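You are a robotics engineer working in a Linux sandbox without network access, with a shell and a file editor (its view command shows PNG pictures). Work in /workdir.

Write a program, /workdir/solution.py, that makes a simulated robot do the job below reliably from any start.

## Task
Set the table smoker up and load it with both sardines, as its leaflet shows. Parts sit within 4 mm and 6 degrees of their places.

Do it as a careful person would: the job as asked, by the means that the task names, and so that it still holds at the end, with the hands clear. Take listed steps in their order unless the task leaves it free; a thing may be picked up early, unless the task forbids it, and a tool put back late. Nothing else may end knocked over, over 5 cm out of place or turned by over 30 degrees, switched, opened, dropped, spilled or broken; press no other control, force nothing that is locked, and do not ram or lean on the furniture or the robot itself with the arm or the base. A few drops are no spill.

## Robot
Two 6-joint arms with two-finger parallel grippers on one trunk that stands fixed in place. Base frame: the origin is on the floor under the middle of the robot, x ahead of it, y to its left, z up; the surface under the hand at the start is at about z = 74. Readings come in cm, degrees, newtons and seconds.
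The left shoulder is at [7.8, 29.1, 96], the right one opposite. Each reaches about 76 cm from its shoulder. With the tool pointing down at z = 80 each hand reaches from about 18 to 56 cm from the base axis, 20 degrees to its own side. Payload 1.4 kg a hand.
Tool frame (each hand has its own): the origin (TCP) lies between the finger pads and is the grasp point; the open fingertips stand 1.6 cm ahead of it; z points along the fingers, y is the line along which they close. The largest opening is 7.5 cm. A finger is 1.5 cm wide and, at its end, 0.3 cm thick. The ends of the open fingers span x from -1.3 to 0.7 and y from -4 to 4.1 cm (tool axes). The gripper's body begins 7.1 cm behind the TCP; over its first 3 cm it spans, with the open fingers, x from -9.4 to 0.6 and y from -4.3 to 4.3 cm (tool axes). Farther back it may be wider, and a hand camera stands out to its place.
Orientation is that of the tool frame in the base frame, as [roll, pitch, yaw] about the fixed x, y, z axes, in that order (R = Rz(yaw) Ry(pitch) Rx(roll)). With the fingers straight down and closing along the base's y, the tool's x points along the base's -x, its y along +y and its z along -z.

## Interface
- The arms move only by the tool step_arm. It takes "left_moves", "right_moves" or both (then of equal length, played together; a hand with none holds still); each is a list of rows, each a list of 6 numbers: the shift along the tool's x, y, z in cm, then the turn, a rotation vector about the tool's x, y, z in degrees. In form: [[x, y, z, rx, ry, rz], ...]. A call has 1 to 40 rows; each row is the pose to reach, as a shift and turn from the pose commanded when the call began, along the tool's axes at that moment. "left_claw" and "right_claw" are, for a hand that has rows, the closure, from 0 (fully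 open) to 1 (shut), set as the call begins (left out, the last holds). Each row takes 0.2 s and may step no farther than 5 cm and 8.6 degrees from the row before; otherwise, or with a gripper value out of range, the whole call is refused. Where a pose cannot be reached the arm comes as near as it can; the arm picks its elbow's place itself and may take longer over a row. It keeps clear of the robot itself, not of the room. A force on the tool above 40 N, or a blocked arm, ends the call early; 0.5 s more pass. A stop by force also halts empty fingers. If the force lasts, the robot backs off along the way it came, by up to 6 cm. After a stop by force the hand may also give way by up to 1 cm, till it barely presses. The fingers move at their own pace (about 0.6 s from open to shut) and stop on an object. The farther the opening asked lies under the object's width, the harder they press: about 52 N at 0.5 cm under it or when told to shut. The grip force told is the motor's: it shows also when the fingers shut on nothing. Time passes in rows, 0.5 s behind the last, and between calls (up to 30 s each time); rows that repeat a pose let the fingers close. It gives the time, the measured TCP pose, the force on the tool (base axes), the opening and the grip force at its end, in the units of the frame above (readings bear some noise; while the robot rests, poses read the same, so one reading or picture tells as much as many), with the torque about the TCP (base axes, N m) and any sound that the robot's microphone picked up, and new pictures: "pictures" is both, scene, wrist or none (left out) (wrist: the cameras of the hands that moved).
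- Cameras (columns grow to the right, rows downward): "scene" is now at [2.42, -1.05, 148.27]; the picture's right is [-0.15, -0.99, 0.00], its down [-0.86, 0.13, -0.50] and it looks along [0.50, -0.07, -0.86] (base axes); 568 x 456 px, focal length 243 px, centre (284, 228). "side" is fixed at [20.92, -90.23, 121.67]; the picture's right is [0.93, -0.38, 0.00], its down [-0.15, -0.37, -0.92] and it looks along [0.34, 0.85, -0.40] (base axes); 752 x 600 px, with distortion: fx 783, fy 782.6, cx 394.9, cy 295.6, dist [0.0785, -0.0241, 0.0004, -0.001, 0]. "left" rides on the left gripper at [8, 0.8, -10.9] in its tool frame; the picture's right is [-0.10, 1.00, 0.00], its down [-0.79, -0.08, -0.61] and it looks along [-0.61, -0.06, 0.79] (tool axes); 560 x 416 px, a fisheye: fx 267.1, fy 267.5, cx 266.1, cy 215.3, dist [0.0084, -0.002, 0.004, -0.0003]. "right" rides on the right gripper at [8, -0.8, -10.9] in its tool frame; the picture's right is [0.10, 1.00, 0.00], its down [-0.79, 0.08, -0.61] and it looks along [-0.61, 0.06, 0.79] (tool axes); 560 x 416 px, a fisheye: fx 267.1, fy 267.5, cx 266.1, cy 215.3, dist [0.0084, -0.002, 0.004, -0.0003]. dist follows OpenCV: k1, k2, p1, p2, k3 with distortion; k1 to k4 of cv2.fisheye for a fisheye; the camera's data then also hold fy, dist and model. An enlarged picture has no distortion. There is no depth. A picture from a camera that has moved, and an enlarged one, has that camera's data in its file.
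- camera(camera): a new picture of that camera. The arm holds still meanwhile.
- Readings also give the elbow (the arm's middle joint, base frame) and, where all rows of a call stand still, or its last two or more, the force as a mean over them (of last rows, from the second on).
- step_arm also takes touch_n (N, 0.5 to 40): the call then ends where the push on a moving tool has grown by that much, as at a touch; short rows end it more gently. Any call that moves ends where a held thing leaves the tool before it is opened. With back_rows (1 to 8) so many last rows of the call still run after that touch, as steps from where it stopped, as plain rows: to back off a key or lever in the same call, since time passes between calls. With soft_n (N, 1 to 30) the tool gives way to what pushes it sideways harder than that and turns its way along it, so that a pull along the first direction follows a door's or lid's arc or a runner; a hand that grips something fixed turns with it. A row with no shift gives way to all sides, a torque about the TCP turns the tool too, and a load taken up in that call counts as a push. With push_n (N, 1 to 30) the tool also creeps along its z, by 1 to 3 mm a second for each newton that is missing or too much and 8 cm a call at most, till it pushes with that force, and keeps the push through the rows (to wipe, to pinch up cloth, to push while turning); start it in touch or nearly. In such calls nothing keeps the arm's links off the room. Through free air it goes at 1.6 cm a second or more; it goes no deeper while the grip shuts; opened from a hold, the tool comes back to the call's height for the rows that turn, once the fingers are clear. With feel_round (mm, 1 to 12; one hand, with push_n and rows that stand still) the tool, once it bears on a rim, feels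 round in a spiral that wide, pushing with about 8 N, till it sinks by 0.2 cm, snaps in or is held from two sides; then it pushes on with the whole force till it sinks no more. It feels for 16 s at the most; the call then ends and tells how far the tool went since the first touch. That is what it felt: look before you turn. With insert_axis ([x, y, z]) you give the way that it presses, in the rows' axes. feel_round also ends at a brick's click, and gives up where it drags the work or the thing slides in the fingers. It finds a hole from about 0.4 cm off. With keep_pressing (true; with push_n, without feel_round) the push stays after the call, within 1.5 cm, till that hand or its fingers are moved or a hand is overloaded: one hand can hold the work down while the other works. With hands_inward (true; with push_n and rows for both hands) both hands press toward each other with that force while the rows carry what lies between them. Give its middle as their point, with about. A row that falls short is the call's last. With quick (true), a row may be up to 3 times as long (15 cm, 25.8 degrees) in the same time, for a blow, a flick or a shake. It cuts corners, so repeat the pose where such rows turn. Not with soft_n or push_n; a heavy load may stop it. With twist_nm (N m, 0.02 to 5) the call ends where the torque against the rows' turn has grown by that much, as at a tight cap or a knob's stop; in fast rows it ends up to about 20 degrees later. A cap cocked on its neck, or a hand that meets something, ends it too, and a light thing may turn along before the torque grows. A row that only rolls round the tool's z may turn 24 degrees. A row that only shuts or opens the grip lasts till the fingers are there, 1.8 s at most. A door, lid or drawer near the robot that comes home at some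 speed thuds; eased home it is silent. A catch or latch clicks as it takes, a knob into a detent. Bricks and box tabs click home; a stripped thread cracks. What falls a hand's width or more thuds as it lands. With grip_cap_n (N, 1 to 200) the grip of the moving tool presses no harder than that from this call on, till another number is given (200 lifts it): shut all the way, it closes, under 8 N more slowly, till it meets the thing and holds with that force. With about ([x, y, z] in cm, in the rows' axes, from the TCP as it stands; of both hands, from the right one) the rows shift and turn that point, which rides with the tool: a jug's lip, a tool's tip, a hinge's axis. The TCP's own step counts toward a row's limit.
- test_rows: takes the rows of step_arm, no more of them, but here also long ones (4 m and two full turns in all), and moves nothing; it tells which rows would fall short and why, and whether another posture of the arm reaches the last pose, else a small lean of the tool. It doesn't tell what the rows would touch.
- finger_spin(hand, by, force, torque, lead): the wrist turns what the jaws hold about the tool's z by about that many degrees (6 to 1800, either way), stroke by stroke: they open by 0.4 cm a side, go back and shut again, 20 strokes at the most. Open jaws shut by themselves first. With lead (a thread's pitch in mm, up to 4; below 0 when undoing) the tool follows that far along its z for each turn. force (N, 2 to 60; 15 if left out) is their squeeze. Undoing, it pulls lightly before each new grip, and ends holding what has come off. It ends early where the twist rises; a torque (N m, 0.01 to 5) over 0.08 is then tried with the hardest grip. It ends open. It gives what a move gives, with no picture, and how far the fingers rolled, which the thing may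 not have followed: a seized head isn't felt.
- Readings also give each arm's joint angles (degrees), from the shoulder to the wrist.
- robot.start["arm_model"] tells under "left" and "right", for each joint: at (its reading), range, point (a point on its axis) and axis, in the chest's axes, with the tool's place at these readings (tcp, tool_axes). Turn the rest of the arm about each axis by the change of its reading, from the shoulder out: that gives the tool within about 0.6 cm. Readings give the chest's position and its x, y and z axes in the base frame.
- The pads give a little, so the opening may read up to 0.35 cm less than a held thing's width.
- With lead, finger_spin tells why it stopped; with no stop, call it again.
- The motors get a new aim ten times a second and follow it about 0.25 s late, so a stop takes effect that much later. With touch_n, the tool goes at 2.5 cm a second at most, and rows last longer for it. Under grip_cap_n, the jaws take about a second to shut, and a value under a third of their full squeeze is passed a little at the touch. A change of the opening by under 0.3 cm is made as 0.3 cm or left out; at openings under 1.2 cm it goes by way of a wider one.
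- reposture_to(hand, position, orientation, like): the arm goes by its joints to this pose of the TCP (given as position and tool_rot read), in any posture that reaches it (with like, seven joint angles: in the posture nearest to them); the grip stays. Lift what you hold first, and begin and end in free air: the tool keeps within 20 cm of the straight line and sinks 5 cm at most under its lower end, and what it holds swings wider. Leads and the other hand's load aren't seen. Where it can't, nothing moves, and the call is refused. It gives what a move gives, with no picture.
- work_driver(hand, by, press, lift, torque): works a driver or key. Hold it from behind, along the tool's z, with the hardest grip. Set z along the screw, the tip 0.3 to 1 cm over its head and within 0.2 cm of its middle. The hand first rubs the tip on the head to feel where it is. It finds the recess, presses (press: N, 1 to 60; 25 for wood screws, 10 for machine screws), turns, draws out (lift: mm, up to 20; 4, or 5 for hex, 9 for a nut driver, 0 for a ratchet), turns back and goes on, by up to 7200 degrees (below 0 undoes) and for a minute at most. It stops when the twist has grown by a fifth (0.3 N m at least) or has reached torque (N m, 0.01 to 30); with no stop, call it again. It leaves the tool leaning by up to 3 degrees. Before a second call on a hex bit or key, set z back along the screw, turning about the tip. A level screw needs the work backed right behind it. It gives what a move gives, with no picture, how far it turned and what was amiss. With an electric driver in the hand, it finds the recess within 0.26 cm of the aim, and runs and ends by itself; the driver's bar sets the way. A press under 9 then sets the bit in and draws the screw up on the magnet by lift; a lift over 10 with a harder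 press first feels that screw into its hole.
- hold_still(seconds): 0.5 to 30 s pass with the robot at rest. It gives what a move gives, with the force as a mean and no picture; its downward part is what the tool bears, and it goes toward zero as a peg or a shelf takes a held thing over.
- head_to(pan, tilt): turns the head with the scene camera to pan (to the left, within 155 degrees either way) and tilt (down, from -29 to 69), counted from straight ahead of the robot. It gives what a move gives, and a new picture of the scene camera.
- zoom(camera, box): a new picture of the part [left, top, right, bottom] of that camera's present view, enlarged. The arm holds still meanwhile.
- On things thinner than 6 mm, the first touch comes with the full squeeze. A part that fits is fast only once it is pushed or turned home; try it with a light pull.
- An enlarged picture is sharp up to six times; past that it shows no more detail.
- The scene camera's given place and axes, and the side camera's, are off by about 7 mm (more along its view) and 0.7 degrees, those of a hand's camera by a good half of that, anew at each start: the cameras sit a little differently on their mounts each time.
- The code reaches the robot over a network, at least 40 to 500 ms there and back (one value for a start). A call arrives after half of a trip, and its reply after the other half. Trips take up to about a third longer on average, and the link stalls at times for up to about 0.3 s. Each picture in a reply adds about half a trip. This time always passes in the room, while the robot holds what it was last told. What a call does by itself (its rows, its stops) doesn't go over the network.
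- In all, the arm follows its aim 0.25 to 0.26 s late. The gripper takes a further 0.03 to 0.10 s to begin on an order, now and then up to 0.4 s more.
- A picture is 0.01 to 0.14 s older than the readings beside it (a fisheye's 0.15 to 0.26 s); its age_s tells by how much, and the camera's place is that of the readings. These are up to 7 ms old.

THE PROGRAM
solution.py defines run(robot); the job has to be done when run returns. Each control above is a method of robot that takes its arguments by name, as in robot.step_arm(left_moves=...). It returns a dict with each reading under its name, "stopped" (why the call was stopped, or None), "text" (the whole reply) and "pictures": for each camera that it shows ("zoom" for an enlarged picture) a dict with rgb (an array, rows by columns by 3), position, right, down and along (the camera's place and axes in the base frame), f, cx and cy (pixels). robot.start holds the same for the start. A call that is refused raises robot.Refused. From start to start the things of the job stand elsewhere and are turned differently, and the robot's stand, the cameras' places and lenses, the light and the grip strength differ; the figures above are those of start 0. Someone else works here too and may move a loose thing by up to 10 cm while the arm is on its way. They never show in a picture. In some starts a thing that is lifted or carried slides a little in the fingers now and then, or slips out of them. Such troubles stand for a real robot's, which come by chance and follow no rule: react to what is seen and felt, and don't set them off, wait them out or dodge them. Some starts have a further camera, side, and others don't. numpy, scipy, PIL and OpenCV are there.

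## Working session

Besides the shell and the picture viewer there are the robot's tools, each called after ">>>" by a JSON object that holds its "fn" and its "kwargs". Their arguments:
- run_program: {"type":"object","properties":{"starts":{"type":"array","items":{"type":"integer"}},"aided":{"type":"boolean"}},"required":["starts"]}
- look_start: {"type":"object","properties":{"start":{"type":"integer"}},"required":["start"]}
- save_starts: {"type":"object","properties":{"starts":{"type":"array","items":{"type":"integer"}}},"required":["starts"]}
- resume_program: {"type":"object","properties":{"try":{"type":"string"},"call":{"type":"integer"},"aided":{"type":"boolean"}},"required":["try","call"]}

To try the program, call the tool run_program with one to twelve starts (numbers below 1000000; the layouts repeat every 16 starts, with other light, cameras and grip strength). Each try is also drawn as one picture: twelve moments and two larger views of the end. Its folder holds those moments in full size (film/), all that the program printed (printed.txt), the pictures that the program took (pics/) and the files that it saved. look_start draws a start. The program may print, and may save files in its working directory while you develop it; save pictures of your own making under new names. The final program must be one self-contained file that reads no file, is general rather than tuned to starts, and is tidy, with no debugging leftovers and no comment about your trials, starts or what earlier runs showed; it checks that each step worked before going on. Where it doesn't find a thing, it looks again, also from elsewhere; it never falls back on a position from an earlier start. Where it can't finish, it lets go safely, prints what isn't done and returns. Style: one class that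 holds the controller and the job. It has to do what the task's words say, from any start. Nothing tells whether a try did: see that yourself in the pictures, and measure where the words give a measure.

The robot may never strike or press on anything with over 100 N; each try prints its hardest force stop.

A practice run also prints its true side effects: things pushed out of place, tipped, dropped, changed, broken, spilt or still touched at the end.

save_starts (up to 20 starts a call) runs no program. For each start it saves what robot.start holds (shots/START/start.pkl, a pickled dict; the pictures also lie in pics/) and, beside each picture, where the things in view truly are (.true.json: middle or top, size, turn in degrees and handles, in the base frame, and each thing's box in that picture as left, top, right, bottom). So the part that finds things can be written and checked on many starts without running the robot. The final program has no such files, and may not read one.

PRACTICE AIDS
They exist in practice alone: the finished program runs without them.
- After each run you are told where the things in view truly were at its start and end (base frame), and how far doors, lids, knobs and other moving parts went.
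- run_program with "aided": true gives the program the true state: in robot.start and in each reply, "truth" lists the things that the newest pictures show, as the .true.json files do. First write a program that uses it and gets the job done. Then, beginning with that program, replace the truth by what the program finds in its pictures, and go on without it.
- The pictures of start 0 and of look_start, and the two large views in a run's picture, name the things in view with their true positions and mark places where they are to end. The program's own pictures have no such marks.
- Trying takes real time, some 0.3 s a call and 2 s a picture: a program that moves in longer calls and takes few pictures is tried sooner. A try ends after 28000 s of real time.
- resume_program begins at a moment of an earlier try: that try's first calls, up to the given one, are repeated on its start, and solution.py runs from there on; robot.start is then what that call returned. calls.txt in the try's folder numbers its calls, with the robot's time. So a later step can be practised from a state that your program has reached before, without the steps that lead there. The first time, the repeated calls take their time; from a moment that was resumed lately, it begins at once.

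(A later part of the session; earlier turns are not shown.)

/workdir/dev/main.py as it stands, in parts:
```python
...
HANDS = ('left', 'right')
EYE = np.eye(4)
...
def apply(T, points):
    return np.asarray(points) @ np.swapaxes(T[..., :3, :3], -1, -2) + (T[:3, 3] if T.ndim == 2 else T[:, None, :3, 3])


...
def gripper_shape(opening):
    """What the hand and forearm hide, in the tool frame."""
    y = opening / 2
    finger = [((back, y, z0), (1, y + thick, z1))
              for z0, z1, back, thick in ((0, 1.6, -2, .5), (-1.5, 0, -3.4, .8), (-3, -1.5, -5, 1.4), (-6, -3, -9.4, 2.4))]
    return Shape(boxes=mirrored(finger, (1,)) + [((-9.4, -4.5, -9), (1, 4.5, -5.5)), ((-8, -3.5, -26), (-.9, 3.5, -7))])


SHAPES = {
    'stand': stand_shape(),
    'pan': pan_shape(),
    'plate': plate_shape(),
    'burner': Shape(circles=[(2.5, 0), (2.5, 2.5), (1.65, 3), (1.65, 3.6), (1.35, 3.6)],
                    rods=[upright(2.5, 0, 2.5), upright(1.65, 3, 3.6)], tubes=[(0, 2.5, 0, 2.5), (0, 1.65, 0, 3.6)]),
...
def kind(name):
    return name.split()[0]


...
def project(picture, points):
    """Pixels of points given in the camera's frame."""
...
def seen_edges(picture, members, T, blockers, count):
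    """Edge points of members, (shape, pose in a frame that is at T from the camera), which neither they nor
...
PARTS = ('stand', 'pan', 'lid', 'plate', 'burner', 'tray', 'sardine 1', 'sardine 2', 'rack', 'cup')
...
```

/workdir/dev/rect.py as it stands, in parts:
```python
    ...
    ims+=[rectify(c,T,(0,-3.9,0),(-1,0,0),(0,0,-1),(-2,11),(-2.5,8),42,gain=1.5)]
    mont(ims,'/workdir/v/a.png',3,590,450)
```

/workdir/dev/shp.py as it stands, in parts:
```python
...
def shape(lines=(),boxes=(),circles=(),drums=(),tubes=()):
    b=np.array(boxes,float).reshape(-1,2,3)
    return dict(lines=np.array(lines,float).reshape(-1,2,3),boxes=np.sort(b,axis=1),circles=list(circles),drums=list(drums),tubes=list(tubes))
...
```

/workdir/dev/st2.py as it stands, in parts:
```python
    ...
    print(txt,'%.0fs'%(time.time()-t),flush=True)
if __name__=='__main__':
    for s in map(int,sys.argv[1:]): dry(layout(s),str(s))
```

```bash
cd /workdir; awk '/CARRY rack/{f=1} f' runs/008_start3/trace.txt | sed -e 's/0\./\./g' -e 's/ E\[.*//' -e 's/sar[12] [0-9.]* //g' -e 's/tra [0-9.]* //' -e 's/lid [0-9.]* //' | cut -c1-140 | head -130
```

```text
CARRY rack cost .6 pan [47.3 3.8 84.3]
PICK rack left lean 30 (0, 0, 2.0) side 82 t=431 mount [.24 .24 .01][-.1 .1 -.0]
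  drive r  29 dq [-46.2 -35.3 24.5 49.0 -43.0 25.2] qerr [.01 .58 -.27 .64 1.23 .33] err [-.03 .41 -.10] F [-4 3 -2]
  drive l  36 dq [-82.9 6.4 -56.9 -26.2 -15.8 11.1] qerr [-.06 -1.33 1.14 -1.09 .16 .11] err [.09 -.22 .74] F [-6 11 0]
  grip left 2.8 -> 2.79 .0
   #202 left rac*.72 | rac[.46 .54 -.86][.6 1.6 -.2]
  drive l  7 dq [.4 1.6 5.0 -6.0 .9 -1.1] qerr [.02 .61 -1.18 .84 -.16 .21] err [.02 -.08 -.02] F [-0 -1 2]
   #203 left rac*.73 | rac[.22 -.20 -.10][-.1 .4 -.1]
 steer left .2 .4 [.25 .20 -.31] side .33
  drive l  3 dq [.0 .3 .0 .0 1.1 -.4] qerr [.00 -.01 .76 -.46 -.01 -.29] err [-.10 .18 -.34] F [-1 2 2]
   #204 left rac*.70 | rac[.05 .03 -.03][.0 .2 -.0]
    miss [.15 -.15 .40] side .23 z [.37 .44]
  drive l  3 dq [.0 -.5 .0 .0 .0 1.3] qerr [.05 .37 -.00 -.03 .13 -.02] err [.04 .12 -.34] F [2 -5 -2]
   #205 left rac*.71 | rac[-.02 .09 .05][-.1 -.2 .2]
    miss [-.08 -.22 .36] side .26 z [.34 .40]
  drive l  3 dq [.0 -.4 .0 .0 -.6 .3] qerr [-.01 .30 .15 -.12 .32 .07] err [.04 .14 -.35] F [0 -5 -2]
   #206 left rac*.66 | rac[-.03 .04 .02][-.1 .0 -.0]
    miss [-.07 -.21 .33] side .25 z [.31 .37]
 steer left .22 .2 [-.07 -.21 -1.67] side .25
  drive l C 6 dq [.0 2.0 .0 -1.9 -.3 -.9] qerr [-.02 .35 -.05 .19 -.37 -.06] err [-.19 .11 -.31] F [-2 3 1]
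   #207 left rac*.66 | rac[-.05 -.09 .03][.0 -.1 -.1]
    miss [.17 -.12 .21] side .22 z [.19 .25]
  drive l C 3 dq [.9 .0 .0 -.4 -2.4 .0] qerr [-.02 .03 -.01 -.17 .00 -.30] err [-.01 -.06 -.01] F [-2 2 2]
   #208 left rac*.63 | rac[-.03 .07 -.01][-.2 .4 -.2]
    miss [-.03 .06 .07] side .10 z [.02 .13]
  grip left 0 -> .32 56.6
  drive l  7 dq [-.0 -2.3 -2.5 4.8 .0 -.0] qerr [.13 .74 -1.48 1.44 -.24 .02] err [.02 .10 -.04] F [0 -1 -4]
   #209 left rac*.74 | rac[.10 .19 .28][-.8 -.2 -.2]
  drive l  42 dq [37.9 -17.4 -.7 28.7 -7.3 35.4] qerr [.03 .75 -1.08 .80 -.17 .47] err [.04 -.03 -.12] F [-11 4 -4]
   #210 left pla .53 rac*.72 pan*.54 | rac[.03 .02 -.05][.3 -.0 .1]
   #211 scene pla .72 sta .76 rac*.88 pan*.78 | rac[-.03 -.08 -.01][-.1 -.1 -.0] 
  drive l  6 dq [-.4 -1.1 7.5 -5.8 -1.4 .2] qerr [.00 -1.04 1.23 -1.18 .33 -.17] err [.11 .05 .28] F [9 -4 1]
   #212 left pla .54 rac*.74 pan*.54 | rac[-.03 .02 -.02][.1 -.1 .1]
   #213 scene pla .62 sta .74 rac*.86 pan*.78 | rac[-.09 -.14 -.43][-1.3 .0 -.5] 
 steer rack .15 .3 [.03 -.23 -1.25] side .28
  drive l  5 dq [.0 1.6 .0 -.7 -.6 .3] qerr [-.10 -.48 1.12 -.98 .22 -.08] err [-.02 -.01 -.12] F [0 1 1]
   #214 left pla .46 rac*.68 pan*.73 | rac[-.06 -.17 -.05][.5 -1.5 -1.3]
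   #215 scene pla .59 sta .75 rac*.84 pan*.79 | rac[.11 -.10 .17][2.1 .9 -1.5] 
    miss [-.35 -.03 .26] side .36 z [.12 .39]
  drive l  3 dq [-.5 -.4 .0 .7 .8 -.3] qerr [.06 -.01 .20 -.38 -.05 -.41] err [.06 -.00 -.07] F [5 -1 -2]
   #216 left pla .52 rac*.70 pan*.73 | rac[.01 -.02 .03][-.3 -.5 -.4]
   #217 scene pla .54 sta .79 rac*.91 pan*.81 | rac[.01 .05 -.00][.1 -.1 .0] 
    miss [.04 .03 .10] side .09 z [.01 .20]
 steer rack .3 .25 [.04 .03 -1.00] side .09
  drive l C 5 dq [.0 .0 2.2 -2.2 .1 .4] qerr [-.04 -.25 .29 .28 .29 -.10] err [-.18 .14 .03] F [8 -3 1]
   #218 left pla .47 rac*.78 pan*.74 | rac[-.07 -.15 .08][1.1 .7 1.4]
   #219 scene pla .56 sta .80 rac*.93 pan*.75 | rac[.01 -.07 .04][-.2 .2 .0] 
    miss [.21 -.12 .06] side .24 z [-.18 .31]
  drive l C 3 dq [.4 .0 .0 -.4 -1.1 .2] qerr [-.10 -.07 .48 -.12 .07 .17] err [-.16 .01 -.18] F [6 -4 -0]
   #220 left pla .40 rac*.75 pan*.69 | rac[-.02 -.00 -.01][.1 .2 .1]
   #221 scene pla .55 sta .77 rac*.94 pan*.83 | rac[.07 .04 .01][.0 .2 .1] 
    miss [.12 .10 .15] side .23 z [.07 .24]
 steer rack .3 .25 [.12 .10 -1.50] side .23
  drive l C 6 dq [.4 1.9 .0 -.8 -.5 .0] qerr [-.13 -.26 .58 -.40 -.10 .00] err [-.12 -.09 -.04] F [0 0 2]
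   #222 left pla .46 rac*.80 pan*.70 | rac[-.00 .01 -.01][.1 .0 .0]
   #223 scene pla .55 sta .78 rac*.84 pan*.79 | rac[.14 -.09 -.11][-.2 1.3 -.8] 
    miss [.10 .14 -.15] side .21 z [-.43 .14]
  drive l C 3 dq [-.5 .0 .0 -.2 1.8 -.5] qerr [.03 .24 -.03 -.06 -.33 .33] err [-.01 -.07 -.16] F [-2 1 0]
   #224 left pla .32 rac*.71 pan*.62 | rac[-.00 .41 .16][2.8 -1.3 -.1]
   #225 scene pla .61 sta .76 rac*.91 pan*.82 | rac[-.30 .26 .22][-2.0 1.6 -2.4] 
    miss [.11 -.12 .09] side .19 z [-.14 .32]
 steer rack .3 .25 [.11 -.12 -1.51] side .19
  drive l C 6 dq [-.3 .0 3.4 -4.1 .7 .1] qerr [.10 .05 -.71 .87 -.90 -.07] err [-.12 -.14 .32] F [7 -1 8]
   #226 left pla .33 rac*.69 pan*.73 | rac[.04 .09 -.30][2.2 -.3 1.6]
   #227 scene pla .54 sta .79 rac*.73 pan*.81 | rac[.36 -.17 -.19][.1 4.3 -2.3] 
    miss [-.02 .30 -.76] side .52 z [-1.31 -.22]
  drive l C 5 dq [-.9 .6 .0 -.3 3.4 -2.1] qerr [.71 -.76 .17 .02 -2.71 1.13] err [.04 -.20 .68] F [2 2 9]
   #228 left pla .28 rac*.74 pan*.69 | rac[.09 -.21 .16][5.5 .4 -.4]
   #229 scene pla .56 sta .82 rac*.75 pan*.81 | rac[-.04 -.03 -.07][-.7 3.6 -.5] 
    miss [-.08 .31 -.56] side .55 z [-.69 -.43]
 steer rack .15 .3 [-.08 .31 3.79] side .55
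  drive l  10 dq [.0 -4.8 .0 2.4 .9 -1.5] qerr [-.56 -.15 1.47 -1.78 .50 1.17] err [.01 -.33 -.54] F [9 -2 -1]
   #230 left pla .51 rac*.76 pan*.66 | rac[-.04 -.47 -.10][1.4 1.6 -.2]
   #231 scene pla .64 sta .79 rac*.92 pan*.74 | rac[.04 .06 .01][.1 .2 .0] 
    miss [.07 .12 1.02] side .15 z [.60 1.43]
  drive l  5 dq [.8 2.1 -6.0 5.9 -1.8 .6] qerr [-.11 .01 .62 -.74 .54 .20] err [.09 .04 -.31] F [-6 3 -3]
   #232 left pla .39 rac*.70 pan*.75 | rac[.01 -.00 .00][-.0 .0 -.0]
   #233 scene pla .61 sta .79 rac*.84 pan*.80 | rac[.10 .06 .01][-.0 .1 .0] 
    miss [.04 -.00 .38] side .06 z [.21 .54]
  drive l  4 dq [.0 -.4 .0 .0 .0 -.2] qerr [.08 .14 -.33 2.18 -.84 -.89] err [-.85 .21 .02] F [1 -1 -3]
   #234 left pla .43 rac*.78 pan*.71 | rac[.01 .00 -.01][.0 .1 .0]
   #235 scene pla .48 sta .83 rac*.86 pan*.76 | rac[.05 .08 -.02][.0 -.0 -.0] 
    miss [1.03 -.17 -.01] side 1.13 z [-.08 .07]
  drive l  5 dq [.0 .0 .0 -2.0 .9 .7] qerr [.04 -.13 .04 1.05 -.36 -.75] err [-.49 .14 .06] F [1 -2 -3]
   #236 left pla .53 rac*.77 pan*.71 | rac[.00 .00 -.01][.0 .0 -.0]
   #237 scene pla .43 sta .79 rac*.88 pan*.79 | rac[.04 .08 -.02][.0 -.1 .0] 
    miss [.71 -.10 -.05] side .84 z [-.13 .04]
  drive l  4 dq [.0 .0 .0 -1.3 .6 1.0] qerr [.05 -.09 .04 .60 -.29 -.15] err [-.26 .08 .04] F [0 1 -2]
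   #238 left pla .58 rac*.73 pan*.73 | rac[-.01 .00 -.01][.0 -.0 -.0]
   #239 scene pla .63 sta .79 rac*.84 pan*.81 | rac[.03 -.02 .03][-.1 .1 .0] 
    miss [.21 -.16 -.05] side .32 z [-.21 .11]
  drive l  3 dq [.0 .0 .0 -.5 -.2 .3] qerr [-.01 -.15 -.07 -.10 -.55 -.27] err [-.03 -.19 .20] F [1 -2 -2]
   #240 left pla .40 rac*.72 pan*.76 | rac[-.00 .00 -.01][.1 .0 -.0]
   #241 scene pla .66 sta .79 rac*.84 pan*.78 | rac[-.05 -.04 .00][-.0 .0 -.1] 
    miss [.02 .26 -.26] side .28 z [-.51 -.02]
 steer rack .3 .25 [.02 .26 -1.36] side .28
  drive l C 6 dq [.3 1.7 .0 .0 .0 .6] qerr [.06 -.09 -.73 .15 -.79 -.00] err [.14 -.28 .47] F [-5 2 -0]
   #242 left pla .49 rac*.71 pan*.72 | rac[-.01 .00 -.01][.0 .0 -.0]
   #243 scene pla .68 sta .78 rac*.82 pan*.82 | rac[.03 .02 -.00][.1 .1 -.0] 
    miss [-.14 .21 -.57] side .27 z [-.80 -.33]
  drive l C 4 dq [.0 .6 .0 .3 .4 .0] qerr [.02 -.73 .26 -.18 -.35 .15] err [.01 -.09 .50] F [-7 2 0]
   #244 left pla .40 rac*.71 pan*.76 | rac[.02 .27 -.32][1.3 -.2 -.3]
   #245 scene pla .58 sta .78 rac*.86 pan*.77 | rac[.21 .21 .16][-.7 1.5 -1.0] 
    miss [.14 .21 -.69] side .26 z [-.91 -.46]
 steer rack .15 .3 [.14 .21 .41] side .26
  drive l  4 dq [-.4 -.6 .0 .0 1.7 -.2] qerr [-.04 .24 .14 .46 -.38 -.05] err [-.32 -.00 -.26] F [2 -1 -2]
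   #246 left pla .35 rac*.75 pan*.84 | rac[.06 -.13 .01][.6 .2 .6]
   #247 scene pla .60 sta .78 rac*.91 pan*.77 | rac[-.07 .29 .20][-1.0 .4 -.0] 
    miss [.28 -.24 .69] side .39 z [.67 .71]
  drive l  4 dq [.0 -.8 .0 -.6 -.2 -.2] qerr [-.01 .10 -.13 .48 -.26 .02] err [-.18 -.00 -.02] F [2 -0 -3]
   #248 left pla .51 rac*.76 pan*.71 | rac[.12 .32 -.18][1.0 .1 .8]
   #249 scene pla .65 sta .80 rac*.83 pan*.82 | rac[.06 -.02 .03][-.1 .2 -.2] 
    miss [.15 -.04 -.32] side .17 z [-.45 -.18]
  drive l  3 dq [.0 .4 .0 -.4 .1 -.1] qerr [-.09 .17 -.15 .38 .39 -.20] err [-.10 .08 -.10] F [-6 3 -0]
   #250 left pla .43 rac*.75 pan*.72 | rac[.01 .00 -.02][.1 .1 .1]
   #251 scene pla .66 sta .78 rac*.85 pan*.80 | rac[.04 .03 .02][-.0 .1 -.1] 
    miss [.07 -.11 .07] side .18 z [-.12 .25]
  drive l  3 dq [.0 .0 .0 -.2 -.3 .2] qerr [.03 .02 -.00 .13 -.16 .05] err [-.06 .00 -.01] F [-4 2 -2]
   #252 left pla .45 rac*.77 pan*.76 | rac[.00 .00 -.01][.1 -.0 .0]
   #253 scene pla .55 sta .78 rac*.81 pan*.83 | rac[.02 .00 .01][.1 .1 -.1] 
    miss [.05 .01 .04] side .06 z [-.09 .17]
 steer rack .3 .25 [.05 .01 -1.06] side .06
  drive l C 5 dq [.2 1.4 .0 -.4 -.5 .1] qerr [.03 -.12 -.03 .07 .24 .11] err [.05 .08 .09] F [-5 1 0]
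   #254 left pla .41 rac*.77 pan*.73 | rac[-.00 -.00 .00][-.0 .1 .0]
   #255 scene pla .64 sta .78 rac*.95 pan*.78 | rac[.06 .08 .01][.0 .1 .0] 
    miss [.08 .06 -.08] side .13 z [-.14 -.01]
 steer rack .3 .25 [.08 .06 -1.73] side .13
  drive l C 6 dq [.3 2.2 .0 -.8 -.5 .1] qerr [.02 -.21 -.11 -.14 -.18 .22] err [.12 -.09 .24] F [-1 -0 2]
   #256 left pla .34 rac*.80 pan*.67 | rac[.00 -.00 -.00][.0 -.0 .0]
   #257 scene pla .62 sta .79 rac*.90 pan*.78 | rac[.04 .06 .01][-.1 -.0 .1] 
```

```bash
cd /workdir; cat > dev/ov.py <<'E'
"""ov.py run out n1 n2 ... : overlays of fitted poses on logged pictures"""
import sys,glob,pickle
from main import *
def load(run,n):
    d=pickle.load(open(glob.glob('/workdir/runs/%s*/obs/%03d.pkl'%(run,n))[0],'rb'))
    d['picture']['rgb']=cv2.imdecode(d['picture']['rgb'],1); return d
COL=[(255,0,0),(0,255,0),(0,255,255),(255,255,0),(255,0,255),(255,128,0)]
def draw(d,k=1.,raw=False):
    p=d['picture']; im=cv2.resize(p['rgb'],None,fx=k,fy=k,interpolation=cv2.INTER_CUBIC)
    A=d['after']
    if not raw:
      for i,n in enumerate(x for x in A if x in PARTS):
        bl=[(SHAPES[kind(o)],A[o],-.02) for o in A if o in PARTS and o!=n]+[(gripper_shape(d['opening'][h]),A[h],.1) for h in HANDS]
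        pts=seen_edges(p,[(SHAPES[kind(n)],EYE)],A[n],bl,260)[0]
        for u,v in project(p,apply(A[n],pts)): cv2.circle(im,(int((u+.5)*k*4-2),int((v+.5)*k*4-2)),3,COL[i%6],-1,cv2.LINE_AA,2)
    return im
if __name__=='__main__':
    run,out=sys.argv[1:3]; ims=[]; k=1.; cols=2
    for a in sys.argv[3:]:
        if a[0]=='k': k=float(a[1:]); continue
        if a[0]=='c': cols=int(a[1:]); continue
        im=draw(load(run,int(a.strip('r'))),k,'r' in a); c=np.zeros((int(456*k),int(568*k),3),np.uint8); c[:im.shape[0],:im.shape[1]]=im[:c.shape[0],:c.shape[1]]
        cv2.putText(c,a,(4,16),0,.5,(255,255,0),1); ims.append(c)
    while len(ims)%cols: ims.append(0*ims[0])
    cv2.imwrite('/workdir/v/'+out,np.vstack([np.hstack(ims[i:i+cols]) for i in range(0,len(ims),cols)])[...,::-1])
E
cd dev; python3 ov.py 008 a.png 270 271 270r 271r
```

```text
(no output)
```

```bash
cd /workdir/dev; python3 ov.py 008 a.png 226 227 226r 227r; python3 ov.py 008 b.png 212 213 214 215
```

```text
(no output)
```

View /workdir/v/a.png

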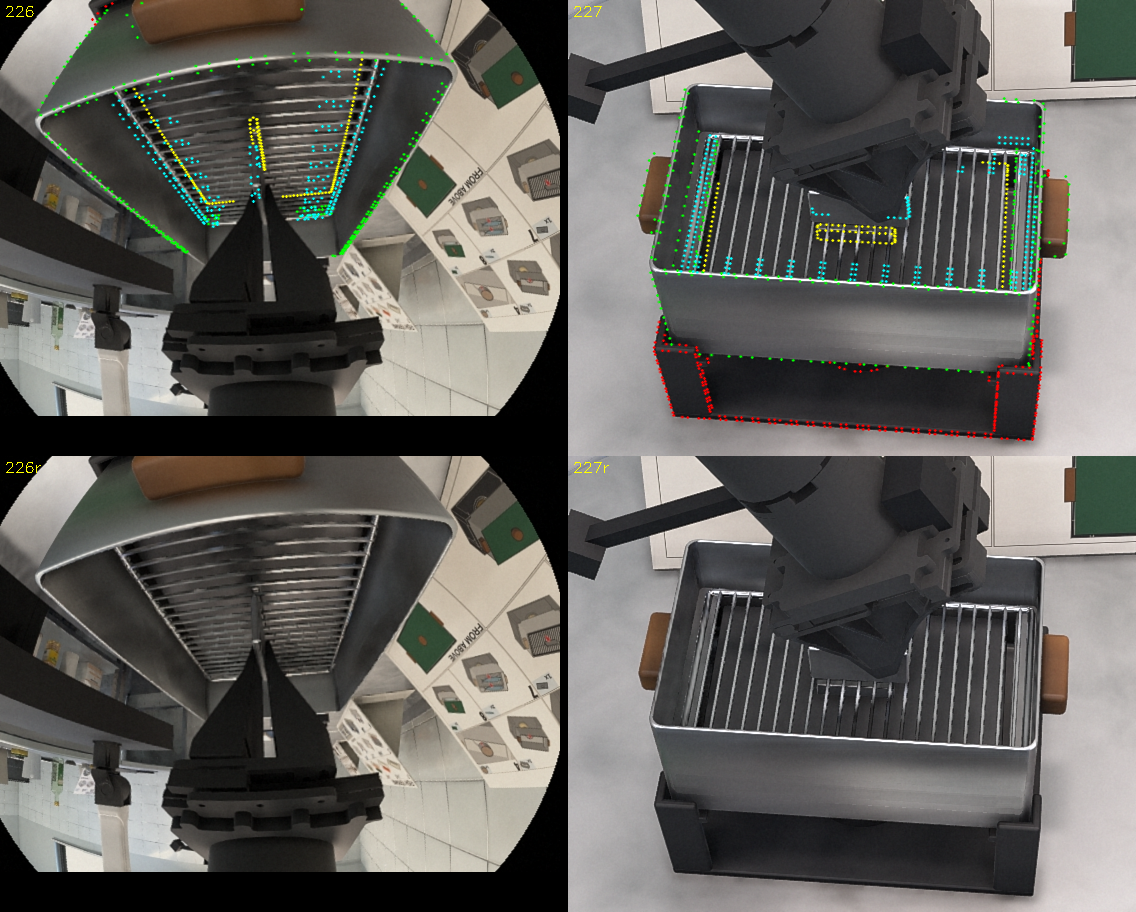

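```bash
cd /workdir/dev; cat > an3.py <<'E'
import pickle,sys,glob
from main import *
np.set_printoptions(linewidth=220,suppress=True,precision=2)
def rows(run):
    out=[]
    for m in pickle.load(open(run+'/moves.pkl','rb')):
        way=np.zeros(6); last=m['q0'].copy(); run_=np.zeros(6)
        for q in m['route']:
            mv=np.abs(q-last)>.03; s=np.sign(q-last)
            run_=np.where(mv,np.where(s==way,run_,0)+np.abs(q-last),run_)
            way[mv]=s[mv]; last[mv]=q[mv]
        out.append(dict(m,way=way,run=run_,r=m['aim']-m['q1']))
    return out
if __name__=='__main__':
  R=rows(glob.glob('/workdir/runs/%s*'%sys.argv[1])[0])
  for h in HANDS:
    for ld in sorted({tuple(m['load']) for m in R}):
        S=[m for m in R if m['hand']==h and tuple(m['load'])==ld and m['free']]
        if not S: continue
        print(h,ld,len(S))
        for j in range(6):
            print('  j',j+1,' | '.join(' '.join('%.1f'%m['r'][j] for m in [m for m in S if m['way'][j]==w][:13]) for w in(1,-1)))
E
python3 an3.py 008
```

```text
left () 9
  j 1 0.3 0.3 0.3 | -0.2 -0.3
  j 2 1.2 1.2 1.1 0.8 2.1 1.5 1.8 | -1.7 -2.0
  j 3 0.7 0.6 0.8 | -1.9 -1.2 -2.4
  j 4 1.2 0.5 1.6 | -0.7 -0.5 -0.8
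  j 5 0.7 0.6 0.8 0.8 | -0.7 -0.8 -1.2
  j 6 0.4 0.6 0.7 0.6 | -0.5 -0.6 -0.8 -0.5
left ('pan',) 12
  j 1 0.1 0.3 | -0.4 -0.3
  j 2 -0.2 0.3 | -2.9 -2.4 -3.1 -2.9 -3.4 -2.9
  j 3 0.2 | -1.9 -1.5
  j 4 -0.2 -0.8 -0.2 -0.4 -0.1 -0.0 | -1.7 -1.4 -1.9
  j 5 1.7 2.1 1.9 2.1 | 0.5 0.5 0.5 0.4
  j 6 0.8 0.8 0.6 0.9 | -0.7 -0.4 -0.5 -0.3 -0.3 -0.4
left ('rack',) 18
  j 1 0.2 0.3 0.4 0.3 | -0.3 -0.3 -0.2 -0.3
  j 2 0.4 1.3 1.2 0.9 1.1 | -2.6 -2.0 -2.1 -1.9 -2.1 -2.3 -2.3 -2.1 -2.1
  j 3 1.2 | -0.8 -0.0 -1.2 -1.1
  j 4 0.1 -0.5 0.5 2.2 2.2 1.2 0.5 | -1.2 -0.4 -0.8 -1.0 -0.5 -1.1 -1.2 -1.0 -0.9
  j 5 0.7 0.2 0.6 0.7 1.0 0.5 0.5 | -0.9 -1.2 -1.3 -2.0 -1.1 -1.0 -1.1 -1.3
  j 6 0.2 0.4 0.4 -0.3 0.7 0.4 0.6 0.4 0.4 0.5 | -0.4 -1.6 -0.4 -0.5 -0.6 -0.4 -0.5
right () 15
  j 1 0.3 0.4 0.3 0.5 0.3 | -0.3 -0.4 -0.5
  j 2 1.1 1.3 -0.4 1.3 1.7 1.6 1.5 0.9 1.2 1.0 0.8 | -0.8 -1.5
  j 3 0.9 0.6 0.4 0.7 | -1.1 -0.9 -1.0 -1.4 -1.0 -1.4 -1.1
  j 4 0.8 0.5 0.9 0.5 1.3 0.6 | -0.9 -0.7 -0.8 -0.5 -0.5 -0.7 -0.5
  j 5 0.8 0.9 | -0.5 -0.8 -0.4 -0.5 -1.0 -1.0 -0.5
  j 6 0.4 0.5 0.3 0.5 0.2 0.5 | -0.5 -0.3 -0.8 -0.5 -0.6
right ('burner',) 6
  j 1 0.3 0.3 | 
  j 2 1.0 1.6 1.2 | -2.0
  j 3 0.8 | -1.4 -2.4
  j 4 0.6 1.1 0.7 | -1.2 -0.9 -1.3
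  j 5 0.5 0.6 | -0.6
  j 6 0.8 0.5 | -0.5
right ('cup',) 6
  j 1  | -0.3 -0.5
  j 2 1.5 1.7 | -2.0 -2.0 -2.3 -1.7
  j 3 1.2 1.6 | -1.1
  j 4 0.6 | -1.1 -1.5 -0.7
  j 5 0.5 0.6 0.5 | -0.9
  j 6 0.7 0.7 | -0.5 -0.6
right ('plate',) 18
  j 1 0.5 0.3 0.4 | -0.5 -0.5
  j 2 0.2 0.2 0.8 0.5 0.7 0.8 0.9 0.9 0.8 | -1.4 -2.3 -2.1 -2.5 -2.2 -2.1
  j 3 0.8 | -1.5 -0.0 -1.0 -1.6 -1.4
  j 4 1.0 -0.6 -0.0 0.1 1.3 0.4 0.3 0.1 -0.1 | -1.5 -1.6 -1.2 -2.0 -1.4
  j 5 1.0 1.3 1.4 1.0 1.7 1.6 1.8 1.8 1.6 | -0.4 -0.1 -0.3 -0.3 -0.3 -0.2 0.8
  j 6 0.6 0.3 0.4 0.6 0.2 | -0.3 -0.5 -0.2
```

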